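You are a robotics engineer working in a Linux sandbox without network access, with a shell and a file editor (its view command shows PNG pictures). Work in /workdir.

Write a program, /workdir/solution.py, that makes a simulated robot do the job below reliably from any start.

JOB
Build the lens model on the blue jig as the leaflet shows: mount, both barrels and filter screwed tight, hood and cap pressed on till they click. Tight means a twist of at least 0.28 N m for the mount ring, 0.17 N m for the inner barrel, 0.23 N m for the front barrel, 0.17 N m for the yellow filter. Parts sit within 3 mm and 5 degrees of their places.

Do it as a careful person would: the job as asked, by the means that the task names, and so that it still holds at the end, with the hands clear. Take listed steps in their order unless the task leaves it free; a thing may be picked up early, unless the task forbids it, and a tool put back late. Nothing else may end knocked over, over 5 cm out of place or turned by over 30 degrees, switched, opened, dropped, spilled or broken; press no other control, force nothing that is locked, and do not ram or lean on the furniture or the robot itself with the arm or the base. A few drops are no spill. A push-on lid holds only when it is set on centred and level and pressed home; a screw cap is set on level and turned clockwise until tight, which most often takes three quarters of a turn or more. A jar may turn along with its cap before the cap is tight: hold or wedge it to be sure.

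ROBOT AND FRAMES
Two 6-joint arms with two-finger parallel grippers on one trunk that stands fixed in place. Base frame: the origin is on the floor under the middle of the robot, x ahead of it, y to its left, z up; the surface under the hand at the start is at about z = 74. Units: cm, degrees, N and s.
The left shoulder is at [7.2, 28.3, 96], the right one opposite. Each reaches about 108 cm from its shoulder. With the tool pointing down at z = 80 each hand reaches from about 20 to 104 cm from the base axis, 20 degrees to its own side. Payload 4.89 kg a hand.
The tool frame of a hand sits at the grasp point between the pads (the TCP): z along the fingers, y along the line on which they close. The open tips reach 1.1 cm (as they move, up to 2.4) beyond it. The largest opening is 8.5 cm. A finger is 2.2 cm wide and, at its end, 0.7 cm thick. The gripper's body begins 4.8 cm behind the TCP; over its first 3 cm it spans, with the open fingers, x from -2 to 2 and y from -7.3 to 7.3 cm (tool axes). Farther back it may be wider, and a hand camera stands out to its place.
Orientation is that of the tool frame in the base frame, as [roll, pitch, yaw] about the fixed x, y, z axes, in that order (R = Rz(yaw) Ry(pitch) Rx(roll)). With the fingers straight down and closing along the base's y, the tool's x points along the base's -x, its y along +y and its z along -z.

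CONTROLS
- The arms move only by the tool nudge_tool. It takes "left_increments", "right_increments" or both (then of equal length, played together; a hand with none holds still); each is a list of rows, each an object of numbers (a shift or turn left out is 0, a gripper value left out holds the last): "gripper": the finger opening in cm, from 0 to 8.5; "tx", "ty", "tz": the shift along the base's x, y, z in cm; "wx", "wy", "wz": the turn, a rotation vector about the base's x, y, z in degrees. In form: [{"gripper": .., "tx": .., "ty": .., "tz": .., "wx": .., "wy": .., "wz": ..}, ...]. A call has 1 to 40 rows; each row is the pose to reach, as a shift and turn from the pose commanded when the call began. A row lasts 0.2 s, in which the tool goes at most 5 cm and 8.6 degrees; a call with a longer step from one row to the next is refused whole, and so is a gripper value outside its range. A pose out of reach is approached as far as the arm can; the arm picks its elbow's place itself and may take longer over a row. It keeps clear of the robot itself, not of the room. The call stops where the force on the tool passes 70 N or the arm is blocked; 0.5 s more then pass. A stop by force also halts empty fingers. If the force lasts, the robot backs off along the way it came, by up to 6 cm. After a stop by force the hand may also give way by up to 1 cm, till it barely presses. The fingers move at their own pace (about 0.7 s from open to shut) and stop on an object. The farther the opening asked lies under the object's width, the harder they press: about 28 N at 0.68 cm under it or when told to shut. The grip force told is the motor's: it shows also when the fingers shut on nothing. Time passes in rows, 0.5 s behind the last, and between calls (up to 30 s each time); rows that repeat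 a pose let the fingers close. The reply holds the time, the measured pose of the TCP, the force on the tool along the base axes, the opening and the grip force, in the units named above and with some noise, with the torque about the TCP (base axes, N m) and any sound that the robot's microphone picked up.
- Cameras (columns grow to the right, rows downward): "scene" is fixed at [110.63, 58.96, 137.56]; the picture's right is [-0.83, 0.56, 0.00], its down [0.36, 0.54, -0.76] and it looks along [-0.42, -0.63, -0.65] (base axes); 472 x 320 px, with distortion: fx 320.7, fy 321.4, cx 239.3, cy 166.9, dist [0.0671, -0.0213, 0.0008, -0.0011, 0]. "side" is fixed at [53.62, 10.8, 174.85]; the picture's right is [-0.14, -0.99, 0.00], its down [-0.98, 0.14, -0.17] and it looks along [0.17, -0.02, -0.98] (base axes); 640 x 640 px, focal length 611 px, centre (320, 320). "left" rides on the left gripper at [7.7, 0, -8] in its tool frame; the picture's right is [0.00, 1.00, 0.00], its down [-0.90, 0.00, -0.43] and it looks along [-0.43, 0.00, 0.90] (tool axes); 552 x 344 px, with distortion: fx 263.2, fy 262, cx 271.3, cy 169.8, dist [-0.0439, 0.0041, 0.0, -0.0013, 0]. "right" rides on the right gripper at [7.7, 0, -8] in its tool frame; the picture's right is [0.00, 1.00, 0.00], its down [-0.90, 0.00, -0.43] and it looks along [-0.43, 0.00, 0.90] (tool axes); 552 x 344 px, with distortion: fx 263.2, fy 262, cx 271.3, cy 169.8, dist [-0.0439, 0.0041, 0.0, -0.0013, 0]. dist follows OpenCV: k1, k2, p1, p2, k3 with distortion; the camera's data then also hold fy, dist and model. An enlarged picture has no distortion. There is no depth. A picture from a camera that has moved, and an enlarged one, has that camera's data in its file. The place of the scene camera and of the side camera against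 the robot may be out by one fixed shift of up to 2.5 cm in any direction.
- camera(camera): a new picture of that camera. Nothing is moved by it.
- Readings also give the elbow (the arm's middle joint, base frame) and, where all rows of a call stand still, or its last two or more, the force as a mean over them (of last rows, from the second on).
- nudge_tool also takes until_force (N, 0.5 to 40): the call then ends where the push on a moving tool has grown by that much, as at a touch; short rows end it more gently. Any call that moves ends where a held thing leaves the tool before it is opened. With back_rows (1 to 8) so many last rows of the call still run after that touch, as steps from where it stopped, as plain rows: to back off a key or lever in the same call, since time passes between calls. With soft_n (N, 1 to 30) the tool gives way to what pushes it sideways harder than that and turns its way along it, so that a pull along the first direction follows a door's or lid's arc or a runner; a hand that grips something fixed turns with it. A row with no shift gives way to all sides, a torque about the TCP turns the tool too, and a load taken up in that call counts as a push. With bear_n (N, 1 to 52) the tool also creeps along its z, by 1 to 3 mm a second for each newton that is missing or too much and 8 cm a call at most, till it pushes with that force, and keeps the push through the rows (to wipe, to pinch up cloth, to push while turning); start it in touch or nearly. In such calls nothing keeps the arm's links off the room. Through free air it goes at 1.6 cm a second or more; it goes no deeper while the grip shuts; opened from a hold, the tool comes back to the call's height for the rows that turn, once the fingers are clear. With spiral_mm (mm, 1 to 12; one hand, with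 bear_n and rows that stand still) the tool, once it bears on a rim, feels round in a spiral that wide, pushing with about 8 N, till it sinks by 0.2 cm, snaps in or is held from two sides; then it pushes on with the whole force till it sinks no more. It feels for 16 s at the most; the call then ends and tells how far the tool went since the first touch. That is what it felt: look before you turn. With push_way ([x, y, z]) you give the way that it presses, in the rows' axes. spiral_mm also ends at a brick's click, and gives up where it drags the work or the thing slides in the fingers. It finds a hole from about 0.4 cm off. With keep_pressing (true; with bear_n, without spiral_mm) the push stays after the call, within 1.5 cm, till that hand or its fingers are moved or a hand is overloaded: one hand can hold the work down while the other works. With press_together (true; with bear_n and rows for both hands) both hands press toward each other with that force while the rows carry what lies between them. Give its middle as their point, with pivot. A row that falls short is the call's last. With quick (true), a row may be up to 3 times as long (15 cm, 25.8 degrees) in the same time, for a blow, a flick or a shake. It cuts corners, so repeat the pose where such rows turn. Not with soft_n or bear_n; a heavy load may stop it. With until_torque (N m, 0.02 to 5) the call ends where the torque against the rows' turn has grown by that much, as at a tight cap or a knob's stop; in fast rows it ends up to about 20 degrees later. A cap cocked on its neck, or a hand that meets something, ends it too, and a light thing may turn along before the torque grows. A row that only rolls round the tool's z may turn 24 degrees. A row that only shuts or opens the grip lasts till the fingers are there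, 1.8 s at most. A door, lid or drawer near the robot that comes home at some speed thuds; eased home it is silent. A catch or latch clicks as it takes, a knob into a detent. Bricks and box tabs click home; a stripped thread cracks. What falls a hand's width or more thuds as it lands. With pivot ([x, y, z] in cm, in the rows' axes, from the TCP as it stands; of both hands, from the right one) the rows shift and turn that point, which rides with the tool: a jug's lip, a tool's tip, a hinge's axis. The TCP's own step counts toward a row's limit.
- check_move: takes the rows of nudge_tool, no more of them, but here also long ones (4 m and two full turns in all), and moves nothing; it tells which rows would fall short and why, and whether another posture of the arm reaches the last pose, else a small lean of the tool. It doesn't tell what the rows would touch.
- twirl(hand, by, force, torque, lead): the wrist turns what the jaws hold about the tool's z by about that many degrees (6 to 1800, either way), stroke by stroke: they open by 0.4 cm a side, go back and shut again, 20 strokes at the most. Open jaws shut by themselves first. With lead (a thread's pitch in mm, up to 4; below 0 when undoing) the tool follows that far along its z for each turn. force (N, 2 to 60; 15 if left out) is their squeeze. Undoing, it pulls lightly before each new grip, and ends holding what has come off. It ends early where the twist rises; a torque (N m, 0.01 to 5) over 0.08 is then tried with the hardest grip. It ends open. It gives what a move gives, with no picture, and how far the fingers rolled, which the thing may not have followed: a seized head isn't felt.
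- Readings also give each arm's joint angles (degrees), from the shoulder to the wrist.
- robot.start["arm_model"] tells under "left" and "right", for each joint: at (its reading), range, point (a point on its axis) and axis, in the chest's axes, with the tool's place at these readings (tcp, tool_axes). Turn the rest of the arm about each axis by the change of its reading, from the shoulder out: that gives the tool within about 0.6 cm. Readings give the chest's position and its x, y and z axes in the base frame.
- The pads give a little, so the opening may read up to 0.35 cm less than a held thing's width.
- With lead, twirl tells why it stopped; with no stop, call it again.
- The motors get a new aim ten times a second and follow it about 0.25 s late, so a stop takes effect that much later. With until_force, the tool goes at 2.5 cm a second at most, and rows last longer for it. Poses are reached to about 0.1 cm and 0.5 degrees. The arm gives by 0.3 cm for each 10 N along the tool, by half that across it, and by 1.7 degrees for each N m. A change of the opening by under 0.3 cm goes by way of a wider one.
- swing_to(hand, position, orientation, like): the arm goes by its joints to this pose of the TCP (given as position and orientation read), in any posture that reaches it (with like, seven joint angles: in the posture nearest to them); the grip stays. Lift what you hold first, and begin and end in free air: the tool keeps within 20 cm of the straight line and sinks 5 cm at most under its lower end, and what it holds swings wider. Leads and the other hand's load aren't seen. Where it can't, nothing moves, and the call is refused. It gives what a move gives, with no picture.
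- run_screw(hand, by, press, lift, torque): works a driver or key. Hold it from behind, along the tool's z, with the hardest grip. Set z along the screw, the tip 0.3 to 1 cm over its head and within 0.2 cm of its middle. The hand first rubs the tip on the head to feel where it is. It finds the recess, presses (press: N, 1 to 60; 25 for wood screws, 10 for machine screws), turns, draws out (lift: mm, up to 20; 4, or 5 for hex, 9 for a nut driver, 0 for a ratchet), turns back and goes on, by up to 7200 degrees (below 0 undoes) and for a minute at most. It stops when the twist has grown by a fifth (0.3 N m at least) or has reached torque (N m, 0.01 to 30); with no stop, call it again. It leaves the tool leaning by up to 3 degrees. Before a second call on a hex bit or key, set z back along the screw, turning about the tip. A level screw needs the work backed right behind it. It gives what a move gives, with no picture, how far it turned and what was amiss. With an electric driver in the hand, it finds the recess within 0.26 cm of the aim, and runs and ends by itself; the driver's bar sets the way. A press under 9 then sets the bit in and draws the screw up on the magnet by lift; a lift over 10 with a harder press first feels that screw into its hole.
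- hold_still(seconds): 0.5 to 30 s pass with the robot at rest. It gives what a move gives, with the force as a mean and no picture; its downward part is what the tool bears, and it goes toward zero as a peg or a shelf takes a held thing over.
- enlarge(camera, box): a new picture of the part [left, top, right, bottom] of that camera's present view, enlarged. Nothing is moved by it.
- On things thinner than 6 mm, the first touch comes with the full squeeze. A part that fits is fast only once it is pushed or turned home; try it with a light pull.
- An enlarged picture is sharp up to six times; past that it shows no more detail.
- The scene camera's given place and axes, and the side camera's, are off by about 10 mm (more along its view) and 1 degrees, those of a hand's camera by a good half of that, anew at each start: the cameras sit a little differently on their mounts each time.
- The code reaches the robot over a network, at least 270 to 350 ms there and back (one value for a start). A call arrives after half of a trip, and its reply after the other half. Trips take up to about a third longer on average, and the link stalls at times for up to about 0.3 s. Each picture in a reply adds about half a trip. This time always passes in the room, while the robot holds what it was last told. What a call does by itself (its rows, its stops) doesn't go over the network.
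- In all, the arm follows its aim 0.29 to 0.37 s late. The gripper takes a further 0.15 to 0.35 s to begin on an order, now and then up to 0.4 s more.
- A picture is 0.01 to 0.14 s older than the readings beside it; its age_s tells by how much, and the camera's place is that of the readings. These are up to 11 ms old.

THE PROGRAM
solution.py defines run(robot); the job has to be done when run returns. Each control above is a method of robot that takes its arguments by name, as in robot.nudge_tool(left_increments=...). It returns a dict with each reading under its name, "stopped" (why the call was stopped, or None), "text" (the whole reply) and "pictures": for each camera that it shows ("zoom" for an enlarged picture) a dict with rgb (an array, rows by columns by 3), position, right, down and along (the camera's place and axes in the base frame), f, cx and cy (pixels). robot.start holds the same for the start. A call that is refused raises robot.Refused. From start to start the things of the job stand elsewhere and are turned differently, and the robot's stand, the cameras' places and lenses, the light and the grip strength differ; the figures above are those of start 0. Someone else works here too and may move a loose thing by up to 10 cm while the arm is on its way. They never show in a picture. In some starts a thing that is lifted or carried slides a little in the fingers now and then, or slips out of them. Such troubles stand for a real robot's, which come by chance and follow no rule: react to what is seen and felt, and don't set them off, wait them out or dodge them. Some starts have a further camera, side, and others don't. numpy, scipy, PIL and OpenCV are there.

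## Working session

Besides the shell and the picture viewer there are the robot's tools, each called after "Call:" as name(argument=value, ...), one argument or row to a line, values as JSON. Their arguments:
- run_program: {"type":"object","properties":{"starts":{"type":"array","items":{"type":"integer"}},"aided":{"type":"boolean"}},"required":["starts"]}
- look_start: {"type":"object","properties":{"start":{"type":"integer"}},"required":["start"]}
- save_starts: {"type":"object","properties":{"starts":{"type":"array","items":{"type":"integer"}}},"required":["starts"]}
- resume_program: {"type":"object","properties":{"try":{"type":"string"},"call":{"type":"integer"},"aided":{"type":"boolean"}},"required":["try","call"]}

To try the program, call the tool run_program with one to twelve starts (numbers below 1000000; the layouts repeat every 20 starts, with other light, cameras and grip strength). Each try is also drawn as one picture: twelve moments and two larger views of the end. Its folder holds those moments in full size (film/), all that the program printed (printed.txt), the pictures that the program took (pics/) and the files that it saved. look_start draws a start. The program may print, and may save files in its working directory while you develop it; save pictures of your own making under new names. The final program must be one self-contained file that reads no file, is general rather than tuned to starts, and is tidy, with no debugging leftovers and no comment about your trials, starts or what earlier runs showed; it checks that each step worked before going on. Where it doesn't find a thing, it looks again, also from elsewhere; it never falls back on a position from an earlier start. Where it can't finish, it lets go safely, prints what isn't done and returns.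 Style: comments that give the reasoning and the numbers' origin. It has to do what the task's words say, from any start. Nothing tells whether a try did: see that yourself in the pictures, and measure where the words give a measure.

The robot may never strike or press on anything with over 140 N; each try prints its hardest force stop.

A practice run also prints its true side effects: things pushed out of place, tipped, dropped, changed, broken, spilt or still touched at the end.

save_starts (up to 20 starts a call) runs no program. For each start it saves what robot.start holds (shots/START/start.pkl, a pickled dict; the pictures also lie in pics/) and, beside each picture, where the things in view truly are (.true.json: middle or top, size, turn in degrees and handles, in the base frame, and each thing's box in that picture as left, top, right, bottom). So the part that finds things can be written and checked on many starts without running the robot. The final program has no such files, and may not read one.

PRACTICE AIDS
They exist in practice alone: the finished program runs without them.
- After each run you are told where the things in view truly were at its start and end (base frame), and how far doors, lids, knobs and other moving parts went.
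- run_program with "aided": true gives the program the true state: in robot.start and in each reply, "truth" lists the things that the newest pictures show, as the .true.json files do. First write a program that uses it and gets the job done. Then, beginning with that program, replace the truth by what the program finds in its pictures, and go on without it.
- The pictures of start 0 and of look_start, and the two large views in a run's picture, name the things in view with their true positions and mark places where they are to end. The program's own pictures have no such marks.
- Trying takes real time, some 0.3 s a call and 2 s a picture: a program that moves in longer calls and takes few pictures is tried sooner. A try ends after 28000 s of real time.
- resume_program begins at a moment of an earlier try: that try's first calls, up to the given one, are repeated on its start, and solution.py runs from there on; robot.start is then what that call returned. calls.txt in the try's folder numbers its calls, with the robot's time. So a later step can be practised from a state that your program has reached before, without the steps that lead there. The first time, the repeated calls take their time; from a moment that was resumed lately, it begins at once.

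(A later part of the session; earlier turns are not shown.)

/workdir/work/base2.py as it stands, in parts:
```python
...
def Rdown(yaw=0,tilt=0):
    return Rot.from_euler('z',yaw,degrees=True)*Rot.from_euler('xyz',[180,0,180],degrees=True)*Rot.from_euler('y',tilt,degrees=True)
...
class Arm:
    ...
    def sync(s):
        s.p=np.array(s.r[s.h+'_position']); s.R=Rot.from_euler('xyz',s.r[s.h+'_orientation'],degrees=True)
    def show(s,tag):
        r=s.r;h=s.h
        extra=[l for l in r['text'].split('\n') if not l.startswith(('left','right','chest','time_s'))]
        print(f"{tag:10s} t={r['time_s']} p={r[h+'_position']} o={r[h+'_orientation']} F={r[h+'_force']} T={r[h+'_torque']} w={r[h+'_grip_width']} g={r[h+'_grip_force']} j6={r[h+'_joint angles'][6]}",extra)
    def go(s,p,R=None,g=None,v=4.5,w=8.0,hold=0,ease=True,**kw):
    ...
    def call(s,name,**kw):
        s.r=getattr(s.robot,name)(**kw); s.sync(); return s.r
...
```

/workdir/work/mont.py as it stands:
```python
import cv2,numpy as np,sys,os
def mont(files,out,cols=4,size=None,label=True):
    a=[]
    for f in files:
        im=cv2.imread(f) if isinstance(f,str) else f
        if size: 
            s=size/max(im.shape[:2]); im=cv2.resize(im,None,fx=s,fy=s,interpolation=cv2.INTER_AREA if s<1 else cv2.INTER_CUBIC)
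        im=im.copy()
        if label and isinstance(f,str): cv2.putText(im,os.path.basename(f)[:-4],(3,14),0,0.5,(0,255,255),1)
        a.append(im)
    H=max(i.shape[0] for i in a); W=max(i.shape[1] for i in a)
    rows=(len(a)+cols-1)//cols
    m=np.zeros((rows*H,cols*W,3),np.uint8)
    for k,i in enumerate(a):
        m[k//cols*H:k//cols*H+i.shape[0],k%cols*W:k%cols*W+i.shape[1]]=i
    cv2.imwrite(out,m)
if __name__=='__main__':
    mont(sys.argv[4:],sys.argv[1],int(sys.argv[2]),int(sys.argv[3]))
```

```bash
cd /workdir/runs/008_start14; cut -c1-420 printed.txt | sed 's/stopped in row.*tool got/STOP/' | grep -v -e ^above -e ^up -e ^open
```

```text
===== mount ring left 3.6330957412719727
grasp mount ring t=23.1 p=[60.93, 1.22, 76.56] o=[-179.9, 0.0, -180.0] F=[0.5, 0.1, 0.6] T=[-0.09, -0.03, 0.0] w=5.41 g=38.5 j6=25.3 []
touch      t=34.5 p=[73.01, 4.95, 78.01] o=[-179.9, 0.1, -180.0] F=[1.4, -1.4, 0.7] T=[-0.02, -0.04, -0.01] w=5.41 g=39.2 j6=18.8 ["STOP"]
     foot 75.45 ([73.0, 5.0, 76.4], -138.0, 0, [75.4, 77.3])
bear       t=38.7 p=[73.0, 4.95, 78.01] o=[180.0, 0.2, -180.0] F=[3.6, -1.2, 3.4] T=[0.07, -0.06, 0.05] w=5.41 g=38.6 j6=18.9 []
     foot 75.45 ([73.0, 5.0, 76.4], -138.0, 0, [75.4, 77.3])
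twirl      t=63.5 p=[72.99, 4.98, 77.97] o=[179.7, 0.0, 85.6] F=[0.1, -0.2, 1.5] T=[-0.03, 0.02, -0.01] w=6.81 g=0.0 j6=-75.6 ['fingers rolled: 76.0', 'strokes: 4', 'stopped: the twist at the wrist rose to the torque asked for']
     foot 75.41 ([73.0, 5.0, 76.4], 136.0, 0, [75.4, 77.3])
  END {'name': 'mount ring', 'centre': [73.0, 5.0, 76.4], 'size': [5.4, 5.4, 1.9], 'yaw': 136.0, 'tilt': 0, 'foot_top_z': [75.4, 77.3]}
===== small lens cell right 61.91430330276489
grasp small lens cell t=93.5 p=[56.44, -12.89, 77.48] o=[-180.0, -0.1, 180.0] F=[-0.1, -0.2, 0.5] T=[-0.04, -0.01, -0.05] w=3.13 g=39.2 j6=16.7 []
touch      t=107.1 p=[72.98, 4.97, 80.02] o=[179.9, 0.1, -180.0] F=[-0.2, 0.2, 0.8] T=[0.0, 0.0, -0.03] w=3.13 g=39.3 j6=25.6 ["STOP"]
     foot 76.54 ([73.0, 5.0, 77.6], 140.0, 0, [76.5, 78.6])
bear       t=111.2 p=[73.01, 4.95, 80.02] o=[179.9, 0.2, 179.9] F=[-1.3, -0.9, 3.5] T=[0.03, 0.0, -0.03] w=3.13 g=38.6 j6=25.6 []
     foot 76.54 ([73.0, 4.9, 77.6], 140.0, 0, [76.5, 78.6])
  END {'name': 'small lens cell', 'centre': [73.0, 4.9, 77.6], 'size': [3.2, 3.2, 2.1], 'yaw': 140.0, 'tilt': 0, 'foot_top_z': [76.5, 78.6]}
===== inner barrel left 101.7397940158844
grasp inner barrel t=143.5 p=[81.11, 39.23, 78.91] o=[-179.7, 0.1, 179.8] F=[0.0, -0.7, -0.6] T=[0.02, -0.06, 0.01] w=3.92 g=38.7 j6=-8.5 []
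touch      t=159.2 p=[72.96, 4.99, 82.08] o=[-179.8, 0.1, 179.9] F=[-1.2, 0.3, 0.8] T=[0.01, 0.04, 0.0] w=3.92 g=38.3 j6=18.7 ["STOP"]
     foot 77.17 ([73.0, 5.0, 79.4], 125.0, 0, [77.2, 81.6])
bear       t=163.3 p=[72.97, 4.98, 82.08] o=[-179.8, 0.1, 179.9] F=[-2.3, 3.7, 4.2] T=[-0.01, 0.09, 0.02] w=3.92 g=38.8 j6=18.7 []
     foot 77.17 ([73.0, 5.0, 79.4], 125.0, 0, [77.2, 81.6])
twirl      t=172.2 p=[73.04, 4.92, 81.91] o=[179.7, 0.3, 59.8] F=[0.3, -0.7, -0.9] T=[0.03, 0.03, -0.03] w=5.87 g=0.0 j6=-101.5 ['fingers rolled: 120.0', 'strokes: 2']
     foot 77.0 ([73.0, 5.0, 79.3], 5.0, 0, [77.1, 81.5])
twirl      t=190.6 p=[73.0, 5.0, 81.89] o=[180.0, 0.4, 59.9] F=[0.4, 0.8, -0.1] T=[0.03, -0.02, -0.03] w=5.9 g=0.1 j6=-101.4 ['fingers rolled: 120.0', 'strokes: 2']
     foot 76.98 ([73.0, 5.0, 79.3], -115.0, 0, [77.1, 81.5])
twirl      t=207.7 p=[73.02, 5.04, 81.87] o=[-179.7, 0.6, 59.9] F=[0.0, -0.4, -0.4] T=[0.04, -0.01, 0.01] w=5.9 g=0.1 j6=-101.5 ['fingers rolled: 120.0', 'strokes: 2']
     foot 76.96 ([73.0, 5.0, 79.3], 126.0, 0, [77.1, 81.5])
twirl      t=225.6 p=[73.01, 4.98, 81.9] o=[-179.3, 0.6, 60.1] F=[0.7, 0.3, 0.3] T=[0.02, 0.02, 0.01] w=5.97 g=0.0 j6=-101.2 ['fingers rolled: 120.0', 'strokes: 2']
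     foot 76.99 ([73.0, 5.0, 79.3], 6.0, 0, [77.1, 81.5])
twirl      t=243.0 p=[73.05, 4.99, 81.89] o=[-178.8, 0.7, 60.0] F=[0.3, 0.3, 0.2] T=[-0.02, -0.01, 0.01] w=5.93 g=0.0 j6=-101.3 ['fingers rolled: 120.0', 'strokes: 2']
     foot 76.98 ([73.0, 5.0, 79.2], -115.0, 0, [77.0, 81.4])
twirl      t=261.2 p=[73.04, 4.99, 81.9] o=[-178.7, 0.7, 60.2] F=[-0.5, -0.1, 0.6] T=[0.0, -0.04, -0.03] w=5.93 g=0.0 j6=-101.1 ['fingers rolled: 120.0', 'strokes: 2']
     foot 76.99 ([73.0, 5.0, 79.2], 126.0, 0, [77.0, 81.4])
twirl      t=278.6 p=[73.06, 5.01, 81.92] o=[-178.6, 0.6, 60.2] F=[-0.4, 0.3, 0.4] T=[-0.03, -0.01, 0.02] w=5.95 g=0.0 j6=-101.1 ['fingers rolled: 120.0', 'strokes: 2']
     foot 77.01 ([73.0, 5.0, 79.2], 5.0, 0, [77.0, 81.4])
twirl      t=296.6 p=[73.07, 5.0, 81.94] o=[-178.0, 0.3, 60.3] F=[-0.2, -0.1, 0.0] T=[0.02, 0.03, 0.01] w=5.94 g=0.1 j6=-100.9 ['fingers rolled: 120.0', 'strokes: 2']
     foot 77.03 ([73.0, 5.0, 79.2], -115.0, 0, [77.0, 81.4])
  END {'name': 'inner barrel', 'centre': [73.0, 5.0, 79.2], 'size': [4.0, 4.0, 4.4], 'yaw': -115.0, 'tilt': 0, 'foot_top_z': [77.0, 81.4]}
===== scale ring right 349.3387336730957
grasp scale ring t=330.7 p=[62.11, -21.74, 76.22] o=[180.0, 0.1, 180.0] F=[-0.4, -0.9, 0.4] T=[0.0, -0.01, -0.01] w=5.2 g=38.0 j6=6.9 []
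touch      t=345.7 p=[72.94, 4.93, 82.26] o=[179.9, -0.1, 179.9] F=[-0.8, -0.1, -0.5] T=[0.0, 0.0, 0.01] w=5.2 g=38.9 j6=25.6 ["STOP"]
     foot 80.04 ([73.0, 5.0, 80.6], 112.0, 3, [79.9, 81.2])
bear       t=349.9 p=[72.95, 4.94, 81.23] o=[179.8, -0.1, 180.0] F=[-2.9, 1.5, 1.0] T=[0.01, 0.02, -0.01] w=5.2 g=38.7 j6=25.6 []
     foot 79.01 ([73.0, 4.9, 79.5], 112.0, 3, [78.8, 80.2])
  END {'name': 'scale ring', 'centre': [73.0, 5.0, 77.4], 'size': [5.2, 5.2, 1.0], 'yaw': 108.0, 'tilt': 0, 'foot_top_z': [76.9, 77.9]}
===== ribbed focus ring left 389.74960112571716
grasp ribbed focus ring t=379.3 p=[70.88, 32.4, 76.41] o=[-179.9, -0.3, 180.0] F=[-0.2, 0.0, 0.4] T=[0.02, 0.01, 0.01] w=5.43 g=38.0 j6=-3.4 []
touch      t=394.9 p=[72.92, 4.95, 80.38] o=[179.7, 0.0, 180.0] F=[0.9, 0.9, 1.6] T=[-0.03, 0.02, 0.0] w=5.43 g=38.1 j6=19.0 ["STOP"]
     foot 77.97 ([73.0, 5.0, 78.8], -13.0, 0, [77.9, 79.8])
bear       t=399.1 p=[72.94, 4.97, 80.36] o=[180.0, -0.1, 180.0] F=[-0.5, 0.8, 4.9] T=[-0.02, 0.06, -0.01] w=5.43 g=38.0 j6=18.9 []
     foot 77.95 ([73.0, 5.0, 78.8], -13.0, 0, [77.9, 79.7])
  END {'name': 'ribbed focus ring', 'centre': [73.0, 5.0, 78.8], 'size': [5.5, 5.5, 1.8], 'yaw': -13.0, 'tilt': 0, 'foot_top_z': [77.9, 79.7]}
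===== aperture ring right 437.54786014556885
grasp aperture ring t=430.3 p=[82.37, -5.73, 76.25] o=[-179.9, 0.1, -180.0] F=[-0.1, 0.0, 0.0] T=[0.02, -0.01, 0.02] w=5.24 g=38.8 j6=16.4 []
touch      t=444.2 p=[73.02, 4.95, 81.95] o=[-179.9, 0.1, -180.0] F=[-0.5, -0.1, 0.7] T=[-0.02, 0.0, -0.02] w=5.24 g=38.7 j6=25.7 ["STOP"]
     foot 79.7 ([73.0, 5.0, 80.2], -106.0, 0, [79.7, 80.7])
bear       t=448.4 p=[73.03, 4.94, 81.94] o=[180.0, 0.1, -180.0] F=[-2.7, 1.3, 4.3] T=[0.0, 0.0, 0.0] w=5.24 g=38.2 j6=25.6 []
     foot 79.69 ([73.0, 5.0, 80.2], -106.0, 0, [79.7, 80.7])
  END {'name': 'aperture ring', 'centre': [73.0, 5.0, 80.2], 'size': [5.3, 5.3, 1.0], 'yaw': -106.0, 'tilt': 0, 'foot_top_z': [79.7, 80.7]}
===== iris unit left 486.42074751853943
grasp iris unit t=479.5 p=[63.3, 12.24, 77.08] o=[179.9, -0.1, 180.0] F=[-1.0, -0.5, 0.7] T=[0.02, 0.0, -0.01] w=3.42 g=38.6 j6=15.5 []
touch      t=494.6 p=[72.94, 4.99, 83.81] o=[-179.9, -0.2, 180.0] F=[0.7, 0.5, 0.7] T=[0.0, 0.0, 0.0] w=3.42 g=39.2 j6=18.8 ["STOP"]
     foot 80.73 ([72.9, 5.0, 81.6], -24.0, 0, [80.8, 82.4])
bear       t=498.7 p=[72.92, 4.98, 83.81] o=[-179.9, 0.1, 180.0] F=[1.8, 1.3, 4.8] T=[0.04, -0.04, -0.03] w=3.42 g=38.9 j6=18.9 []
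     foot 80.73 ([72.9, 5.0, 81.6], -24.0, 0, [80.8, 82.4])
  END {'name': 'iris unit', 'centre': [72.9, 5.0, 81.6], 'size': [3.4, 3.4, 1.6], 'yaw': -24.0, 'tilt': 0, 'foot_top_z': [80.8, 82.4]}
===== large lens cell left 538.5306928157806
grasp large lens cell t=527.5 p=[63.81, 20.59, 76.91] o=[-179.9, 0.1, -180.0] F=[-0.5, -0.2, -0.5] T=[0.0, 0.04, -0.01] w=3.69 g=38.6 j6=7.8 []
touch      t=539.6 p=[73.03, 4.95, 84.89] o=[179.8, 0.0, -180.0] F=[0.1, -0.1, 0.3] T=[0.04, 0.01, 0.0] w=3.69 g=39.2 j6=18.9 ["STOP"]
     foot 81.98 ([73.0, 5.0, 82.8], -166.0, 0, [82.0, 83.6])
bear       t=543.8 p=[73.04, 4.95, 84.88] o=[179.8, 0.0, -180.0] F=[-0.8, 0.1, 4.1] T=[0.07, 0.01, -0.03] w=3.69 g=39.0 j6=18.9 []
     foot 81.97 ([73.0, 5.0, 82.8], -166.0, 0, [81.9, 83.6])
  END {'name': 'large lens cell', 'centre': [73.0, 5.0, 82.8], 'size': [3.8, 3.8, 1.6], 'yaw': -166.0, 'tilt': 0, 'foot_top_z': [82.0, 83.6]}
===== front barrel right 585.0374231338501
grasp front barrel t=572.4 p=[76.89, -14.95, 77.95] o=[180.0, 0.0, 179.9] F=[0.2, 0.7, -0.2] T=[-0.03, 0.0, 0.0] w=4.91 g=38.8 j6=10.8 []
touch      t=589.7 p=[73.01, 4.99, 84.94] o=[-180.0, -0.1, 180.0] F=[-0.4, -0.6, 0.0] T=[0.04, -0.01, 0.03] w=4.91 g=38.6 j6=25.7 ["STOP"]
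     foot 80.99 ([73.0, 5.0, 82.7], 100.0, 0, [81.0, 84.5])
bear       t=594.0 p=[73.02, 5.0, 84.94] o=[-180.0, -0.1, 179.9] F=[-3.5, -2.3, 3.6] T=[0.01, 0.1, -0.03] w=4.91 g=38.5 j6=25.7 []
     foot 80.99 ([73.0, 5.0, 82.7], 100.0, 0, [81.0, 84.5])
twirl      t=602.9 p=[73.11, 5.03, 84.7] o=[180.0, 0.1, 59.9] F=[0.1, -0.5, -0.2] T=[0.04, 0.0, -0.04] w=7.35 g=0.0 j6=145.7 ['fingers rolled: 120.0', 'strokes: 2']
     foot 80.75 ([73.0, 5.0, 82.7], -20.0, 0, [80.9, 84.4])
twirl      t=627.3 p=[72.99, 4.98, 84.72] o=[-180.0, 0.0, 59.7] F=[0.2, 1.0, 0.6] T=[0.02, -0.05, 0.01] w=7.33 g=0.2 j6=145.9 ['fingers rolled: 120.0', 'strokes: 2']
     foot 80.77 ([73.0, 5.0, 82.7], -140.0, 0, [80.9, 84.4])
twirl      t=652.0 p=[73.0, 4.99, 84.69] o=[-180.0, 0.0, 59.4] F=[0.0, -0.9, 1.0] T=[0.01, 0.0, 0.01] w=7.41 g=0.2 j6=146.2 ['fingers rolled: 120.0', 'strokes: 2']
     foot 80.74 ([73.0, 5.0, 82.6], 100.0, 0, [80.9, 84.4])
twirl      t=676.5 p=[72.98, 4.92, 84.65] o=[179.9, 0.0, 59.5] F=[-0.7, 0.7, 0.5] T=[-0.01, -0.02, 0.02] w=7.46 g=0.1 j6=146.1 ['fingers rolled: 120.0', 'strokes: 2']
     foot 80.7 ([73.0, 5.0, 82.6], -20.0, 0, [80.9, 84.4])
twirl      t=694.1 p=[72.98, 5.0, 84.65] o=[-179.9, 0.1, 59.6] F=[-0.2, -0.3, -0.5] T=[0.02, 0.01, -0.05] w=7.32 g=0.0 j6=146.0 ['fingers rolled: 120.0', 'strokes: 2']
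     foot 80.7 ([73.0, 5.0, 82.6], -140.0, 0, [80.8, 84.3])
twirl      t=712.4 p=[72.99, 4.98, 84.64] o=[-179.8, -0.2, 59.7] F=[-0.6, 0.8, 0.1] T=[0.0, -0.02, -0.02] w=7.38 g=0.0 j6=145.9 ['fingers rolled: 120.0', 'strokes: 2']
     foot 80.69 ([73.0, 5.0, 82.6], 100.0, 0, [80.8, 84.3])
twirl      t=737.2 p=[72.97, 4.96, 84.66] o=[180.0, -0.3, 59.6] F=[0.2, 0.3, -0.3] T=[0.03, 0.02, 0.02] w=7.44 g=0.1 j6=146.0 ['fingers rolled: 120.0', 'strokes: 2']
     foot 80.71 ([73.0, 5.0, 82.5], -20.0, 0, [80.8, 84.3])
twirl      t=761.4 p=[72.97, 4.94, 84.66] o=[179.9, -0.2, 59.7] F=[0.4, 0.2, 0.5] T=[0.01, 0.0, -0.04] w=7.31 g=0.0 j6=145.9 ['fingers rolled: 120.0', 'strokes: 2']
     foot 80.71 ([73.0, 5.0, 82.5], -139.0, 0, [80.8, 84.3])
  END {'name': 'front barrel', 'centre': [73.0, 5.0, 82.5], 'size': [5.0, 5.0, 3.5], 'yaw': -139.0, 'tilt': 0, 'foot_top_z': [80.8, 84.3]}
===== yellow filter left 999.2024726867676
grasp yellow filter t=793.3 p=[84.07, 9.02, 76.52] o=[179.7, 0.0, -179.9] F=[0.0, 0.1, 0.1] T=[0.01, 0.03, 0.01] w=4.99 g=38.8 j6=13.9 []
touch      t=806.8 p=[72.96, 4.99, 86.63] o=[179.9, -0.2, -179.9] F=[-0.8, 0.1, 0.5] T=[0.02, 0.0, 0.0] w=4.99 g=38.8 j6=18.9 ["STOP"]
     foot 84.11 ([73.0, 5.0, 84.7], 136.0, 0, [84.1, 85.3])
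bear       t=811.0 p=[72.97, 4.98, 86.62] o=[179.8, -0.2, -179.9] F=[-1.7, 1.2, 4.6] T=[0.1, 0.05, 0.0] w=4.99 g=38.3 j6=19.0 []
     foot 84.1 ([73.0, 5.0, 84.7], 136.0, 0, [84.1, 85.3])
twirl      t=820.2 p=[72.98, 4.97, 86.35] o=[179.8, 0.0, 59.9] F=[0.0, -0.2, 0.4] T=[0.0, 0.03, 0.0] w=7.4 g=0.0 j6=-101.3 ['fingers rolled: 120.0', 'strokes: 2']
     foot 83.83 ([73.0, 5.0, 84.7], 15.0, 0, [84.1, 85.3])
twirl      t=838.2 p=[73.0, 4.99, 86.39] o=[179.7, -0.1, 60.4] F=[0.4, -0.1, 0.1] T=[0.04, 0.02, -0.01] w=7.35 g=0.1 j6=-100.8 ['fingers rolled: 120.0', 'strokes: 2']
     foot 83.87 ([73.0, 5.0, 84.6], -104.0, 0, [84.0, 85.2])
twirl      t=855.9 p=[72.98, 5.0, 86.4] o=[179.5, -0.2, 60.5] F=[-0.8, -0.8, 0.3] T=[0.03, -0.02, 0.01] w=7.34 g=0.0 j6=-100.6 ['fingers rolled: 120.0', 'strokes: 2']
     foot 83.88 ([73.0, 5.0, 84.6], 137.0, 0, [84.0, 85.2])
twirl      t=873.6 p=[72.96, 4.97, 86.42] o=[179.2, -0.2, 60.5] F=[0.0, 0.0, 0.3] T=[0.01, -0.03, -0.01] w=7.28 g=0.0 j6=-100.7 ['fingers rolled: 120.0', 'strokes: 2']
     foot 83.9 ([73.0, 5.0, 84.6], 17.0, 0, [84.0, 85.2])
twirl      t=891.6 p=[72.96, 4.93, 86.45] o=[179.1, -0.1, 60.7] F=[-0.8, 0.5, -0.7] T=[0.0, 0.01, -0.02] w=7.36 g=0.1 j6=-100.4 ['fingers rolled: 120.0', 'strokes: 2']
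     foot 83.93 ([73.0, 5.0, 84.6], -102.0, 0, [84.0, 85.2])
twirl      t=909.9 p=[72.96, 5.03, 86.46] o=[178.6, 0.1, 60.8] F=[0.1, 0.2, -0.9] T=[-0.01, -0.01, 0.01] w=7.32 g=0.0 j6=-100.5 ['fingers rolled: 120.0', 'strokes: 2']
     foot 83.94 ([73.0, 5.0, 84.5], 138.0, 0, [83.9, 85.1])
twirl      t=927.5 p=[72.94, 5.02, 86.46] o=[178.4, 0.0, 60.7] F=[0.6, -0.2, 0.5] T=[0.0, 0.01, -0.01] w=7.28 g=0.0 j6=-100.6 ['fingers rolled: 120.0', 'strokes: 2']
     foot 83.94 ([73.0, 5.0, 84.5], 18.0, 0, [83.9, 85.1])
twirl      t=953.4 p=[72.97, 5.01, 86.48] o=[178.8, 0.3, 60.3] F=[0.5, -0.2, 0.0] T=[-0.03, -0.02, 0.02] w=7.33 g=0.0 j6=-101.0 ['fingers rolled: 69.0', 'strokes: 3', 'stopped: the twist at the wrist rose to the torque asked for']
     foot 83.96 ([73.0, 5.0, 84.5], -103.0, 0, [83.9, 85.1])
  END {'name': 'yellow filter', 'centre': [73.0, 5.0, 84.5], 'size': [5.0, 5.0, 1.2], 'yaw': -103.0, 'tilt': 0, 'foot_top_z': [83.9, 85.1]}
===== lens hood left 1264.8222823143005
grasp lens hood t=984.1 p=[62.92, 31.56, 77.12] o=[-179.7, 0.0, 179.8] F=[0.2, -0.1, 0.7] T=[0.0, 0.0, 0.0] w=5.65 g=38.6 j6=-3.3 []
   HEARD snap
touch      t=998.8 p=[73.01, 4.95, 87.73] o=[-179.9, 0.1, 179.9] F=[1.3, 0.7, -1.3] T=[-0.14, 0.0, -0.02] w=5.65 g=39.0 j6=18.7 ['heard: snap', "STOP"]
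     foot 84.61 ([73.0, 5.0, 86.0], -7.0, 0, [84.6, 87.4])
bear       t=1003.0 p=[73.03, 4.96, 87.73] o=[-179.7, 0.1, 179.9] F=[-0.1, 1.1, 4.1] T=[-0.15, 0.05, 0.03] w=5.65 g=38.2 j6=18.7 []
     foot 84.61 ([73.0, 5.0, 86.0], -7.0, 0, [84.6, 87.4])
bear8      t=1006.0 p=[73.03, 4.96, 87.73] o=[-179.7, 0.2, 180.0] F=[-1.8, 2.3, 8.8] T=[-0.14, 0.08, 0.05] w=5.65 g=38.5 j6=18.7 []
     foot 84.61 ([73.0, 5.0, 86.0], -7.0, 0, [84.6, 87.4])
bear12     t=1008.9 p=[73.03, 4.97, 87.72] o=[-179.7, 0.3, 180.0] F=[-1.0, -0.2, 10.5] T=[-0.09, 0.05, 0.1] w=5.65 g=38.7 j6=18.7 []
     foot 84.6 ([73.0, 5.0, 86.0], -7.0, 0, [84.6, 87.4])
bear16     t=1011.8 p=[73.05, 4.96, 87.71] o=[-179.9, 0.3, 180.0] F=[-2.9, 1.6, 15.1] T=[0.05, 0.09, 0.08] w=5.65 g=38.7 j6=18.9 []
     foot 84.59 ([73.0, 5.0, 86.0], -7.0, 0, [84.6, 87.4])
bear20     t=1014.8 p=[73.07, 4.98, 87.6] o=[180.0, 0.4, -180.0] F=[-3.7, 1.7, 20.0] T=[0.12, 0.07, 0.11] w=5.65 g=37.3 j6=18.9 []
     foot 84.48 ([73.0, 5.0, 86.0], -9.0, 0, [84.6, 87.4])
bear25     t=1017.7 p=[73.07, 4.99, 87.59] o=[180.0, 0.5, -180.0] F=[-4.0, -0.5, 24.9] T=[0.1, 0.1, 0.13] w=5.65 g=37.9 j6=18.8 []
     foot 84.47 ([73.0, 5.0, 86.0], -9.0, 0, [84.6, 87.4])
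bear35     t=1020.8 p=[73.11, 4.98, 87.21] o=[-179.9, 0.7, -180.0] F=[-4.3, 3.0, 34.9] T=[0.13, 0.17, 0.09] w=5.59 g=37.5 j6=18.8 []
     foot 84.09 ([73.0, 5.0, 86.0], -10.0, 0, [84.6, 87.4])
  END {'name': 'lens hood', 'centre': [73.0, 5.0, 86.0], 'size': [5.7, 5.7, 2.8], 'yaw': -10.0, 'tilt': 0, 'foot_top_z': [84.6, 87.4]}
===== hood cap left 1348.2052800655365
grasp hood cap t=1051.0 p=[78.25, 18.49, 76.58] o=[-180.0, 0.0, -180.0] F=[1.0, 0.5, 0.6] T=[0.02, 0.01, 0.03] w=5.66 g=38.7 j6=7.9 []
touch      t=1065.0 p=[73.06, 5.02, 89.75] o=[-180.0, 0.1, -180.0] F=[0.7, 0.1, 1.4] T=[-0.01, -0.03, 0.01] w=5.66 g=38.8 j6=18.8 ["STOP"]
     foot 87.17 ([72.9, 5.0, 87.8], -9.0, 0, [87.2, 88.5])
bear       t=1069.2 p=[73.06, 5.07, 89.73] o=[-179.9, 0.2, 180.0] F=[0.8, -1.4, 6.5] T=[-0.02, 0.0, -0.03] w=5.66 g=39.0 j6=18.8 []
     foot 87.15 ([73.0, 5.1, 87.8], -9.0, 0, [87.1, 88.5])
bear8      t=1072.2 p=[73.08, 5.07, 89.72] o=[-179.9, 0.2, 180.0] F=[-0.1, -1.5, 9.5] T=[-0.06, 0.01, -0.04] w=5.66 g=39.2 j6=18.8 []
     foot 87.14 ([73.0, 5.1, 87.8], -9.0, 0, [87.1, 88.5])
   HEARD snap
bear12     t=1075.0 p=[73.1, 5.01, 89.59] o=[-179.8, 0.2, 180.0] F=[-0.8, -1.4, 11.6] T=[-0.04, 0.04, -0.01] w=5.66 g=38.6 j6=18.8 ['heard: snap']
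     foot 87.01 ([73.0, 5.0, 87.7], -9.0, 0, [87.0, 88.3])
  END {'name': 'hood cap', 'centre': [73.0, 5.0, 87.7], 'size': [5.7, 5.7, 1.3], 'yaw': -9.0, 'tilt': 0, 'foot_top_z': [87.0, 88.3]}
1408.896568775177
```

```bash
cd /workdir; head -40 runs/008_start14/calls.txt | tr '\n' ';'; grep twirl runs/008_start14/calls.txt | tr '\n' ';'; cd runs/008_start14; python3 /workdir/work/mont.py /workdir/work/m.png 4 480 *_held.png;  python3 /workdir/work/mont.py /workdir/work/m1.png 4 480 *_set.png
```

```text
1 2.7 s nudge_tool;2 5.5 s nudge_tool;3 5.9 s camera;4 6.4 s camera;5 7.8 s nudge_tool;6 11.6 s nudge_tool;7 12.1 s camera;8 14.7 s nudge_tool;9 18.0 s nudge_tool;10 19.4 s nudge_tool;11 20.6 s nudge_tool;12 23.1 s nudge_tool;13 25.4 s nudge_tool;14 26.6 s nudge_tool;15 29.1 s nudge_tool;16 31.3 s nudge_tool;17 31.6 s camera;18 32.1 s enlarge;19 34.5 s nudge_tool;20 34.9 s camera;21 38.7 s nudge_tool;22 39.1 s camera;23 63.5 s twirl;24 63.9 s camera;25 66.3 s nudge_tool;26 68.8 s nudge_tool;27 72.3 s nudge_tool;28 72.7 s camera;29 73.2 s camera;30 73.8 s enlarge;31 77.8 s nudge_tool;32 78.1 s enlarge;33 78.6 s camera;34 79.3 s camera;35 80.7 s nudge_tool;36 84.0 s nudge_tool;37 84.3 s camera;38 86.9 s nudge_tool;39 90.1 s nudge_tool;40 91.5 s nudge_tool;23 63.5 s twirl;85 172.2 s twirl;87 190.6 s twirl;89 207.7 s twirl;91 225.6 s twirl;93 243.0 s twirl;95 261.2 s twirl;97 278.6 s twirl;99 296.6 s twirl;273 602.9 s twirl;275 627.3 s twirl;277 652.0 s twirl;279 676.5 s twirl;281 694.1 s twirl;283 712.4 s twirl;285 737.2 s twirl;287 761.4 s twirl;317 820.2 s twirl;319 838.2 s twirl;321 855.9 s twirl;323 873.6 s twirl;325 891.6 s twirl;327 909.9 s twirl;329 927.5 s twirl;331 953.4 s twirl;
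```

View /workdir/work/m.png

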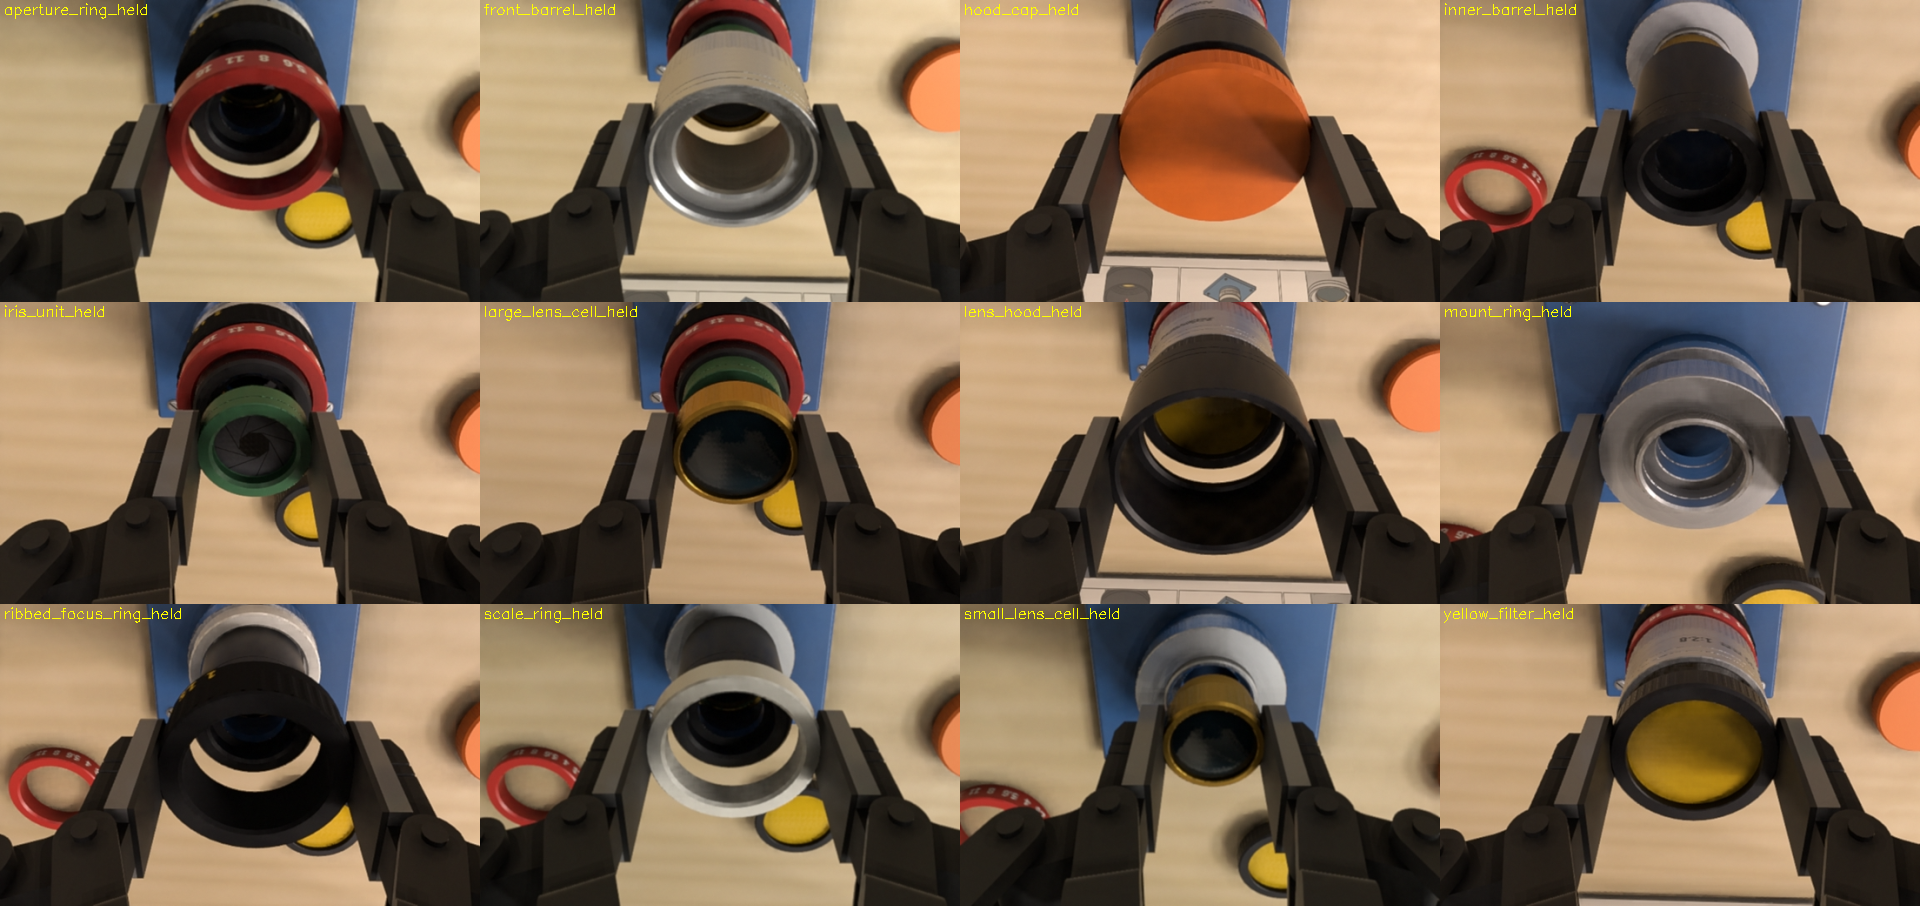

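View /workdir/work/m1.png

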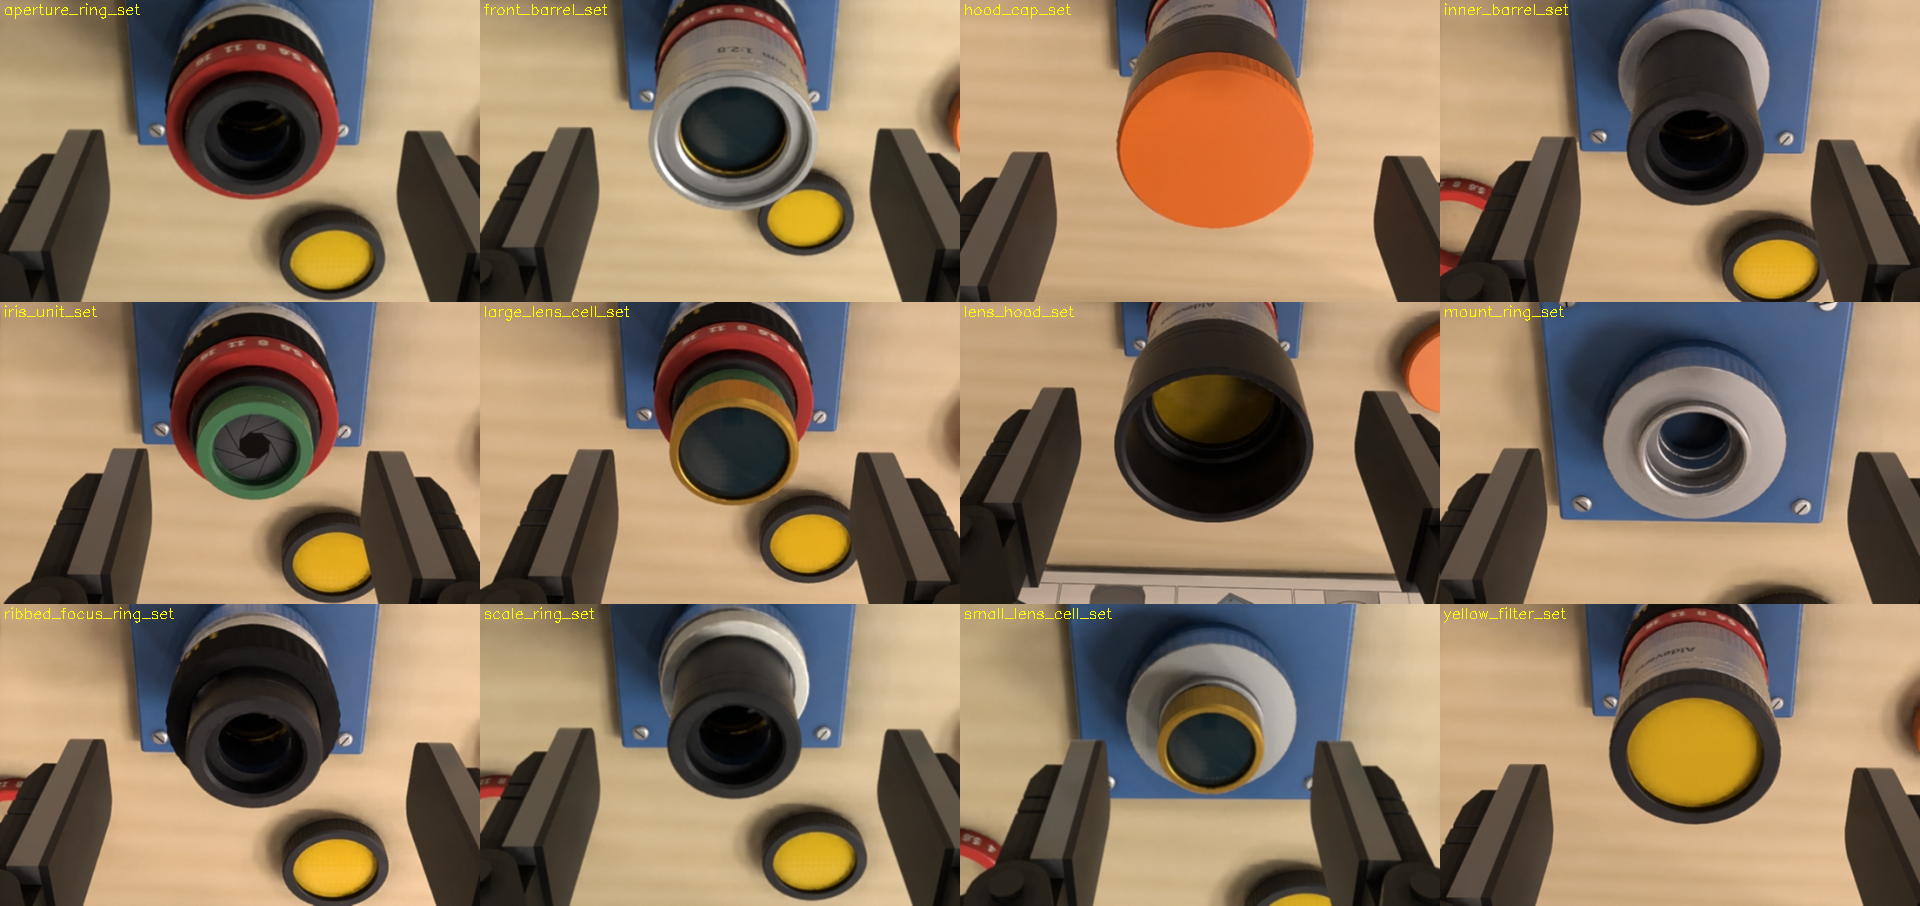

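```bash
cd /workdir; cat work/base2.py > solution.py; cat >> solution.py <<'E'
J=np.array([73.0,5.0,75.9])
def run(robot):
    t0=time.time()
    A=Arm(robot,'left'); n='inner barrel'
    def yaws():
        T={t['name']:t for t in robot.camera(camera='scene')['truth']}
        return [(T[k]['yaw'],T[k]['foot_top_z'][0]) for k in ('mount ring',n) if k in T]
    A.go([73,5,81.8],Rdown(150))
    A.go([73,5,81.8],Rdown(120)) if abs(A.r['left_joint angles'][6])>170 else None
    A.show('start'); print(yaws())
    A.call('twirl',hand='left',by=720,torque=0.2,lead=0.75); A.show('twirl'); print(yaws(),time.time()-t0)
    A.go(A.p,g=0,hold=1); A.show('grip')
    for k in range(24):
        A.r=robot.nudge_tool(left_increments=[dict(wz=-1.0)]*3); A.show('step')
        if k%3==2: print(yaws())
    A.sync()
    A.go(A.p,g=5.2,hold=1)
    for tq in (0.3,0.45,0.7,1.0):
        A.call('twirl',hand='left',by=60,torque=tq,lead=0.75); A.show('twirl%g'%tq); print(yaws(),time.time()-t0)
E
```

```text
(no output)
```

Call:
resume_program(
  try="008_start14",
  call=99,
  aided=true,
)

```text
start 14: the program ran to its end; ended at 430 s after 47 calls; force stops 0; side effects: none; picture: runs/009_start14/film.png
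truly, at the start (base frame, cm): small lens cell middle [56.4, -12.9, 75.1], turned 140.0 degrees; scale ring middle [62.2, -21.7, 74.5], turned 112.0 degrees; ribbed focus ring middle [70.9, 32.4, 74.9], turned -14.0 degrees; aperture ring middle [82.4, -5.7, 74.5], turned -106.0 degrees; iris unit middle [63.3, 12.2, 74.8], turned -24.0 degrees; large lens cell middle [63.8, 20.6, 74.8], turned -166.0 degrees; mount ring middle [60.9, 1.2, 74.9], turned -137.0 degrees; inner barrel middle [81.1, 39.3, 76.2], turned 126.0 degrees; front barrel middle [76.9, -15.0, 75.7], turned 99.0 degrees; yellow filter middle [84.1, 9.0, 74.6], turned 135.0 degrees; lens hood middle [62.9, 31.5, 75.4], turned -7.0 degrees; hood cap middle [78.2, 18.5, 74.7], turned -9.0 degrees
truly, at the end (base frame, cm): small lens cell middle [73.0, 4.9, 77.6], turned 136.0 degrees; scale ring middle [62.2, -21.7, 74.5], turned 112.0 degrees; ribbed focus ring middle [70.9, 32.4, 74.9], turned -14.0 degrees; aperture ring middle [82.4, -5.7, 74.5], turned -106.0 degrees; iris unit middle [63.3, 12.2, 74.8], turned -24.0 degrees; large lens cell middle [63.8, 20.6, 74.8], turned -166.0 degrees; mount ring middle [73.0, 5.0, 76.4], turned 132.0 degrees; inner barrel middle [73.0, 5.0, 79.1], turned 121.0 degrees; front barrel middle [76.9, -15.0, 75.7], turned 99.0 degrees; yellow filter middle [84.1, 9.0, 74.6], turned 135.0 degrees; lens hood middle [62.9, 31.5, 75.4], turned -7.0 degrees; hood cap middle [78.2, 18.5, 74.7], turned -9.0 degrees; leaflet middle [105.2, -1.4, 87.3], turned -91.0 degrees
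0.8, 96.5] F=[-2.3, 2.0, -0.7] T=[0.0, -0.01, 0.28] w=3.98 g=38.7 j6=-64.4 []
step       t=357.4 p=[73.01, 4.95, 81.85] o=[180.0, -0.9, 95.4] F=[-1.6, 1.7, 0.0] T=[0.0, -0.04, 0.27] w=3.98 g=38.8 j6=-65.5 []
[(132.0, 75.4), (121.0, 76.9)]
step       t=359.5 p=[73.0, 4.94, 81.85] o=[-180.0, -0.8, 94.4] F=[-0.1, -0.5, 0.2] T=[0.01, -0.01, 0.29] w=3.98 g=38.8 j6=-66.5 []
step       t=361.1 p=[73.01, 4.95, 81.86] o=[180.0, -0.8, 93.2] F=[-4.1, -1.7, 0.4] T=[0.02, 0.02, 0.23] w=3.93 g=38.4 j6=-67.7 []
step       t=362.8 p=[73.0, 4.96, 81.86] o=[-180.0, -0.8, 92.4] F=[-1.1, 0.8, -0.5] T=[0.02, 0.03, 0.12] w=3.93 g=38.8 j6=-68.5 []
[(132.0, 75.4), (121.0, 76.9)]
step       t=364.9 p=[73.0, 4.96, 81.86] o=[-179.9, -0.8, 91.3] F=[-0.3, -1.2, 0.2] T=[0.03, -0.01, 0.09] w=3.93 g=39.1 j6=-69.6 []
step       t=366.5 p=[73.0, 4.96, 81.87] o=[-179.9, -0.8, 90.2] F=[-1.4, -0.7, 0.3] T=[-0.03, 0.0, 0.14] w=3.93 g=39.2 j6=-70.7 []
step       t=368.1 p=[73.0, 4.97, 81.87] o=[-179.9, -0.8, 89.5] F=[0.2, 0.1, -0.6] T=[-0.02, 0.02, 0.18] w=3.94 g=38.5 j6=-71.4 []
[(132.0, 75.4), (121.0, 76.9)]
step       t=370.3 p=[73.0, 4.97, 81.88] o=[-180.0, -0.9, 88.5] F=[2.2, 0.8, -0.7] T=[0.0, -0.03, 0.34] w=3.94 g=38.8 j6=-72.4 []
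step       t=371.9 p=[73.0, 4.94, 81.88] o=[180.0, -0.9, 87.7] F=[1.1, 2.8, -0.3] T=[0.05, 0.01, 0.37] w=3.94 g=38.7 j6=-73.1 []
step       t=373.6 p=[73.0, 4.93, 81.88] o=[180.0, -0.9, 87.1] F=[1.2, -0.7, 0.8] T=[-0.01, -0.01, 0.51] w=3.94 g=38.3 j6=-73.7 []
[(132.0, 75.4), (121.0, 76.9)]
twirl0.3   t=389.9 p=[73.0, 4.97, 81.86] o=[-180.0, -1.0, 85.2] F=[0.6, -0.3, -0.1] T=[0.0, -0.01, 0.01] w=5.89 g=0.0 j6=-75.6 ['fingers rolled: 0.0', 'strokes: 2', 'stopped: the twist at the wrist rose to the torque asked for']
[(132.0, 75.4), (121.0, 76.9)] 88.44590306282043
twirl0.45  t=403.5 p=[73.0, 4.98, 81.87] o=[-180.0, -1.0, 85.2] F=[0.8, 0.0, -0.9] T=[-0.03, -0.01, -0.02] w=5.89 g=0.1 j6=-75.7 ['fingers rolled: 0.0', 'strokes: 2', 'stopped: the twist at the wrist rose to the torque asked for']
[(132.0, 75.4), (121.0, 76.9)] 97.1101176738739
twirl0.7   t=412.7 p=[73.04, 4.97, 81.85] o=[-179.2, -0.7, 25.1] F=[0.5, 0.4, -0.1] T=[0.02, -0.02, 0.0] w=5.91 g=0.1 j6=-135.8 ['fingers rolled: 60.0', 'strokes: 1']
[(132.0, 75.4), (121.0, 76.9)] 104.18033027648926
twirl1     t=429.1 p=[72.98, 4.95, 81.83] o=[-179.2, -0.5, 9.9] F=[0.9, -0.9, 0.5] T=[0.01, 0.02, 0.02] w=5.91 g=0.1 j6=-150.9 ['fingers rolled: 60.0', 'strokes: 1']
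[(132.0, 75.4), (121.0, 76.9)] 115.36134028434753
```

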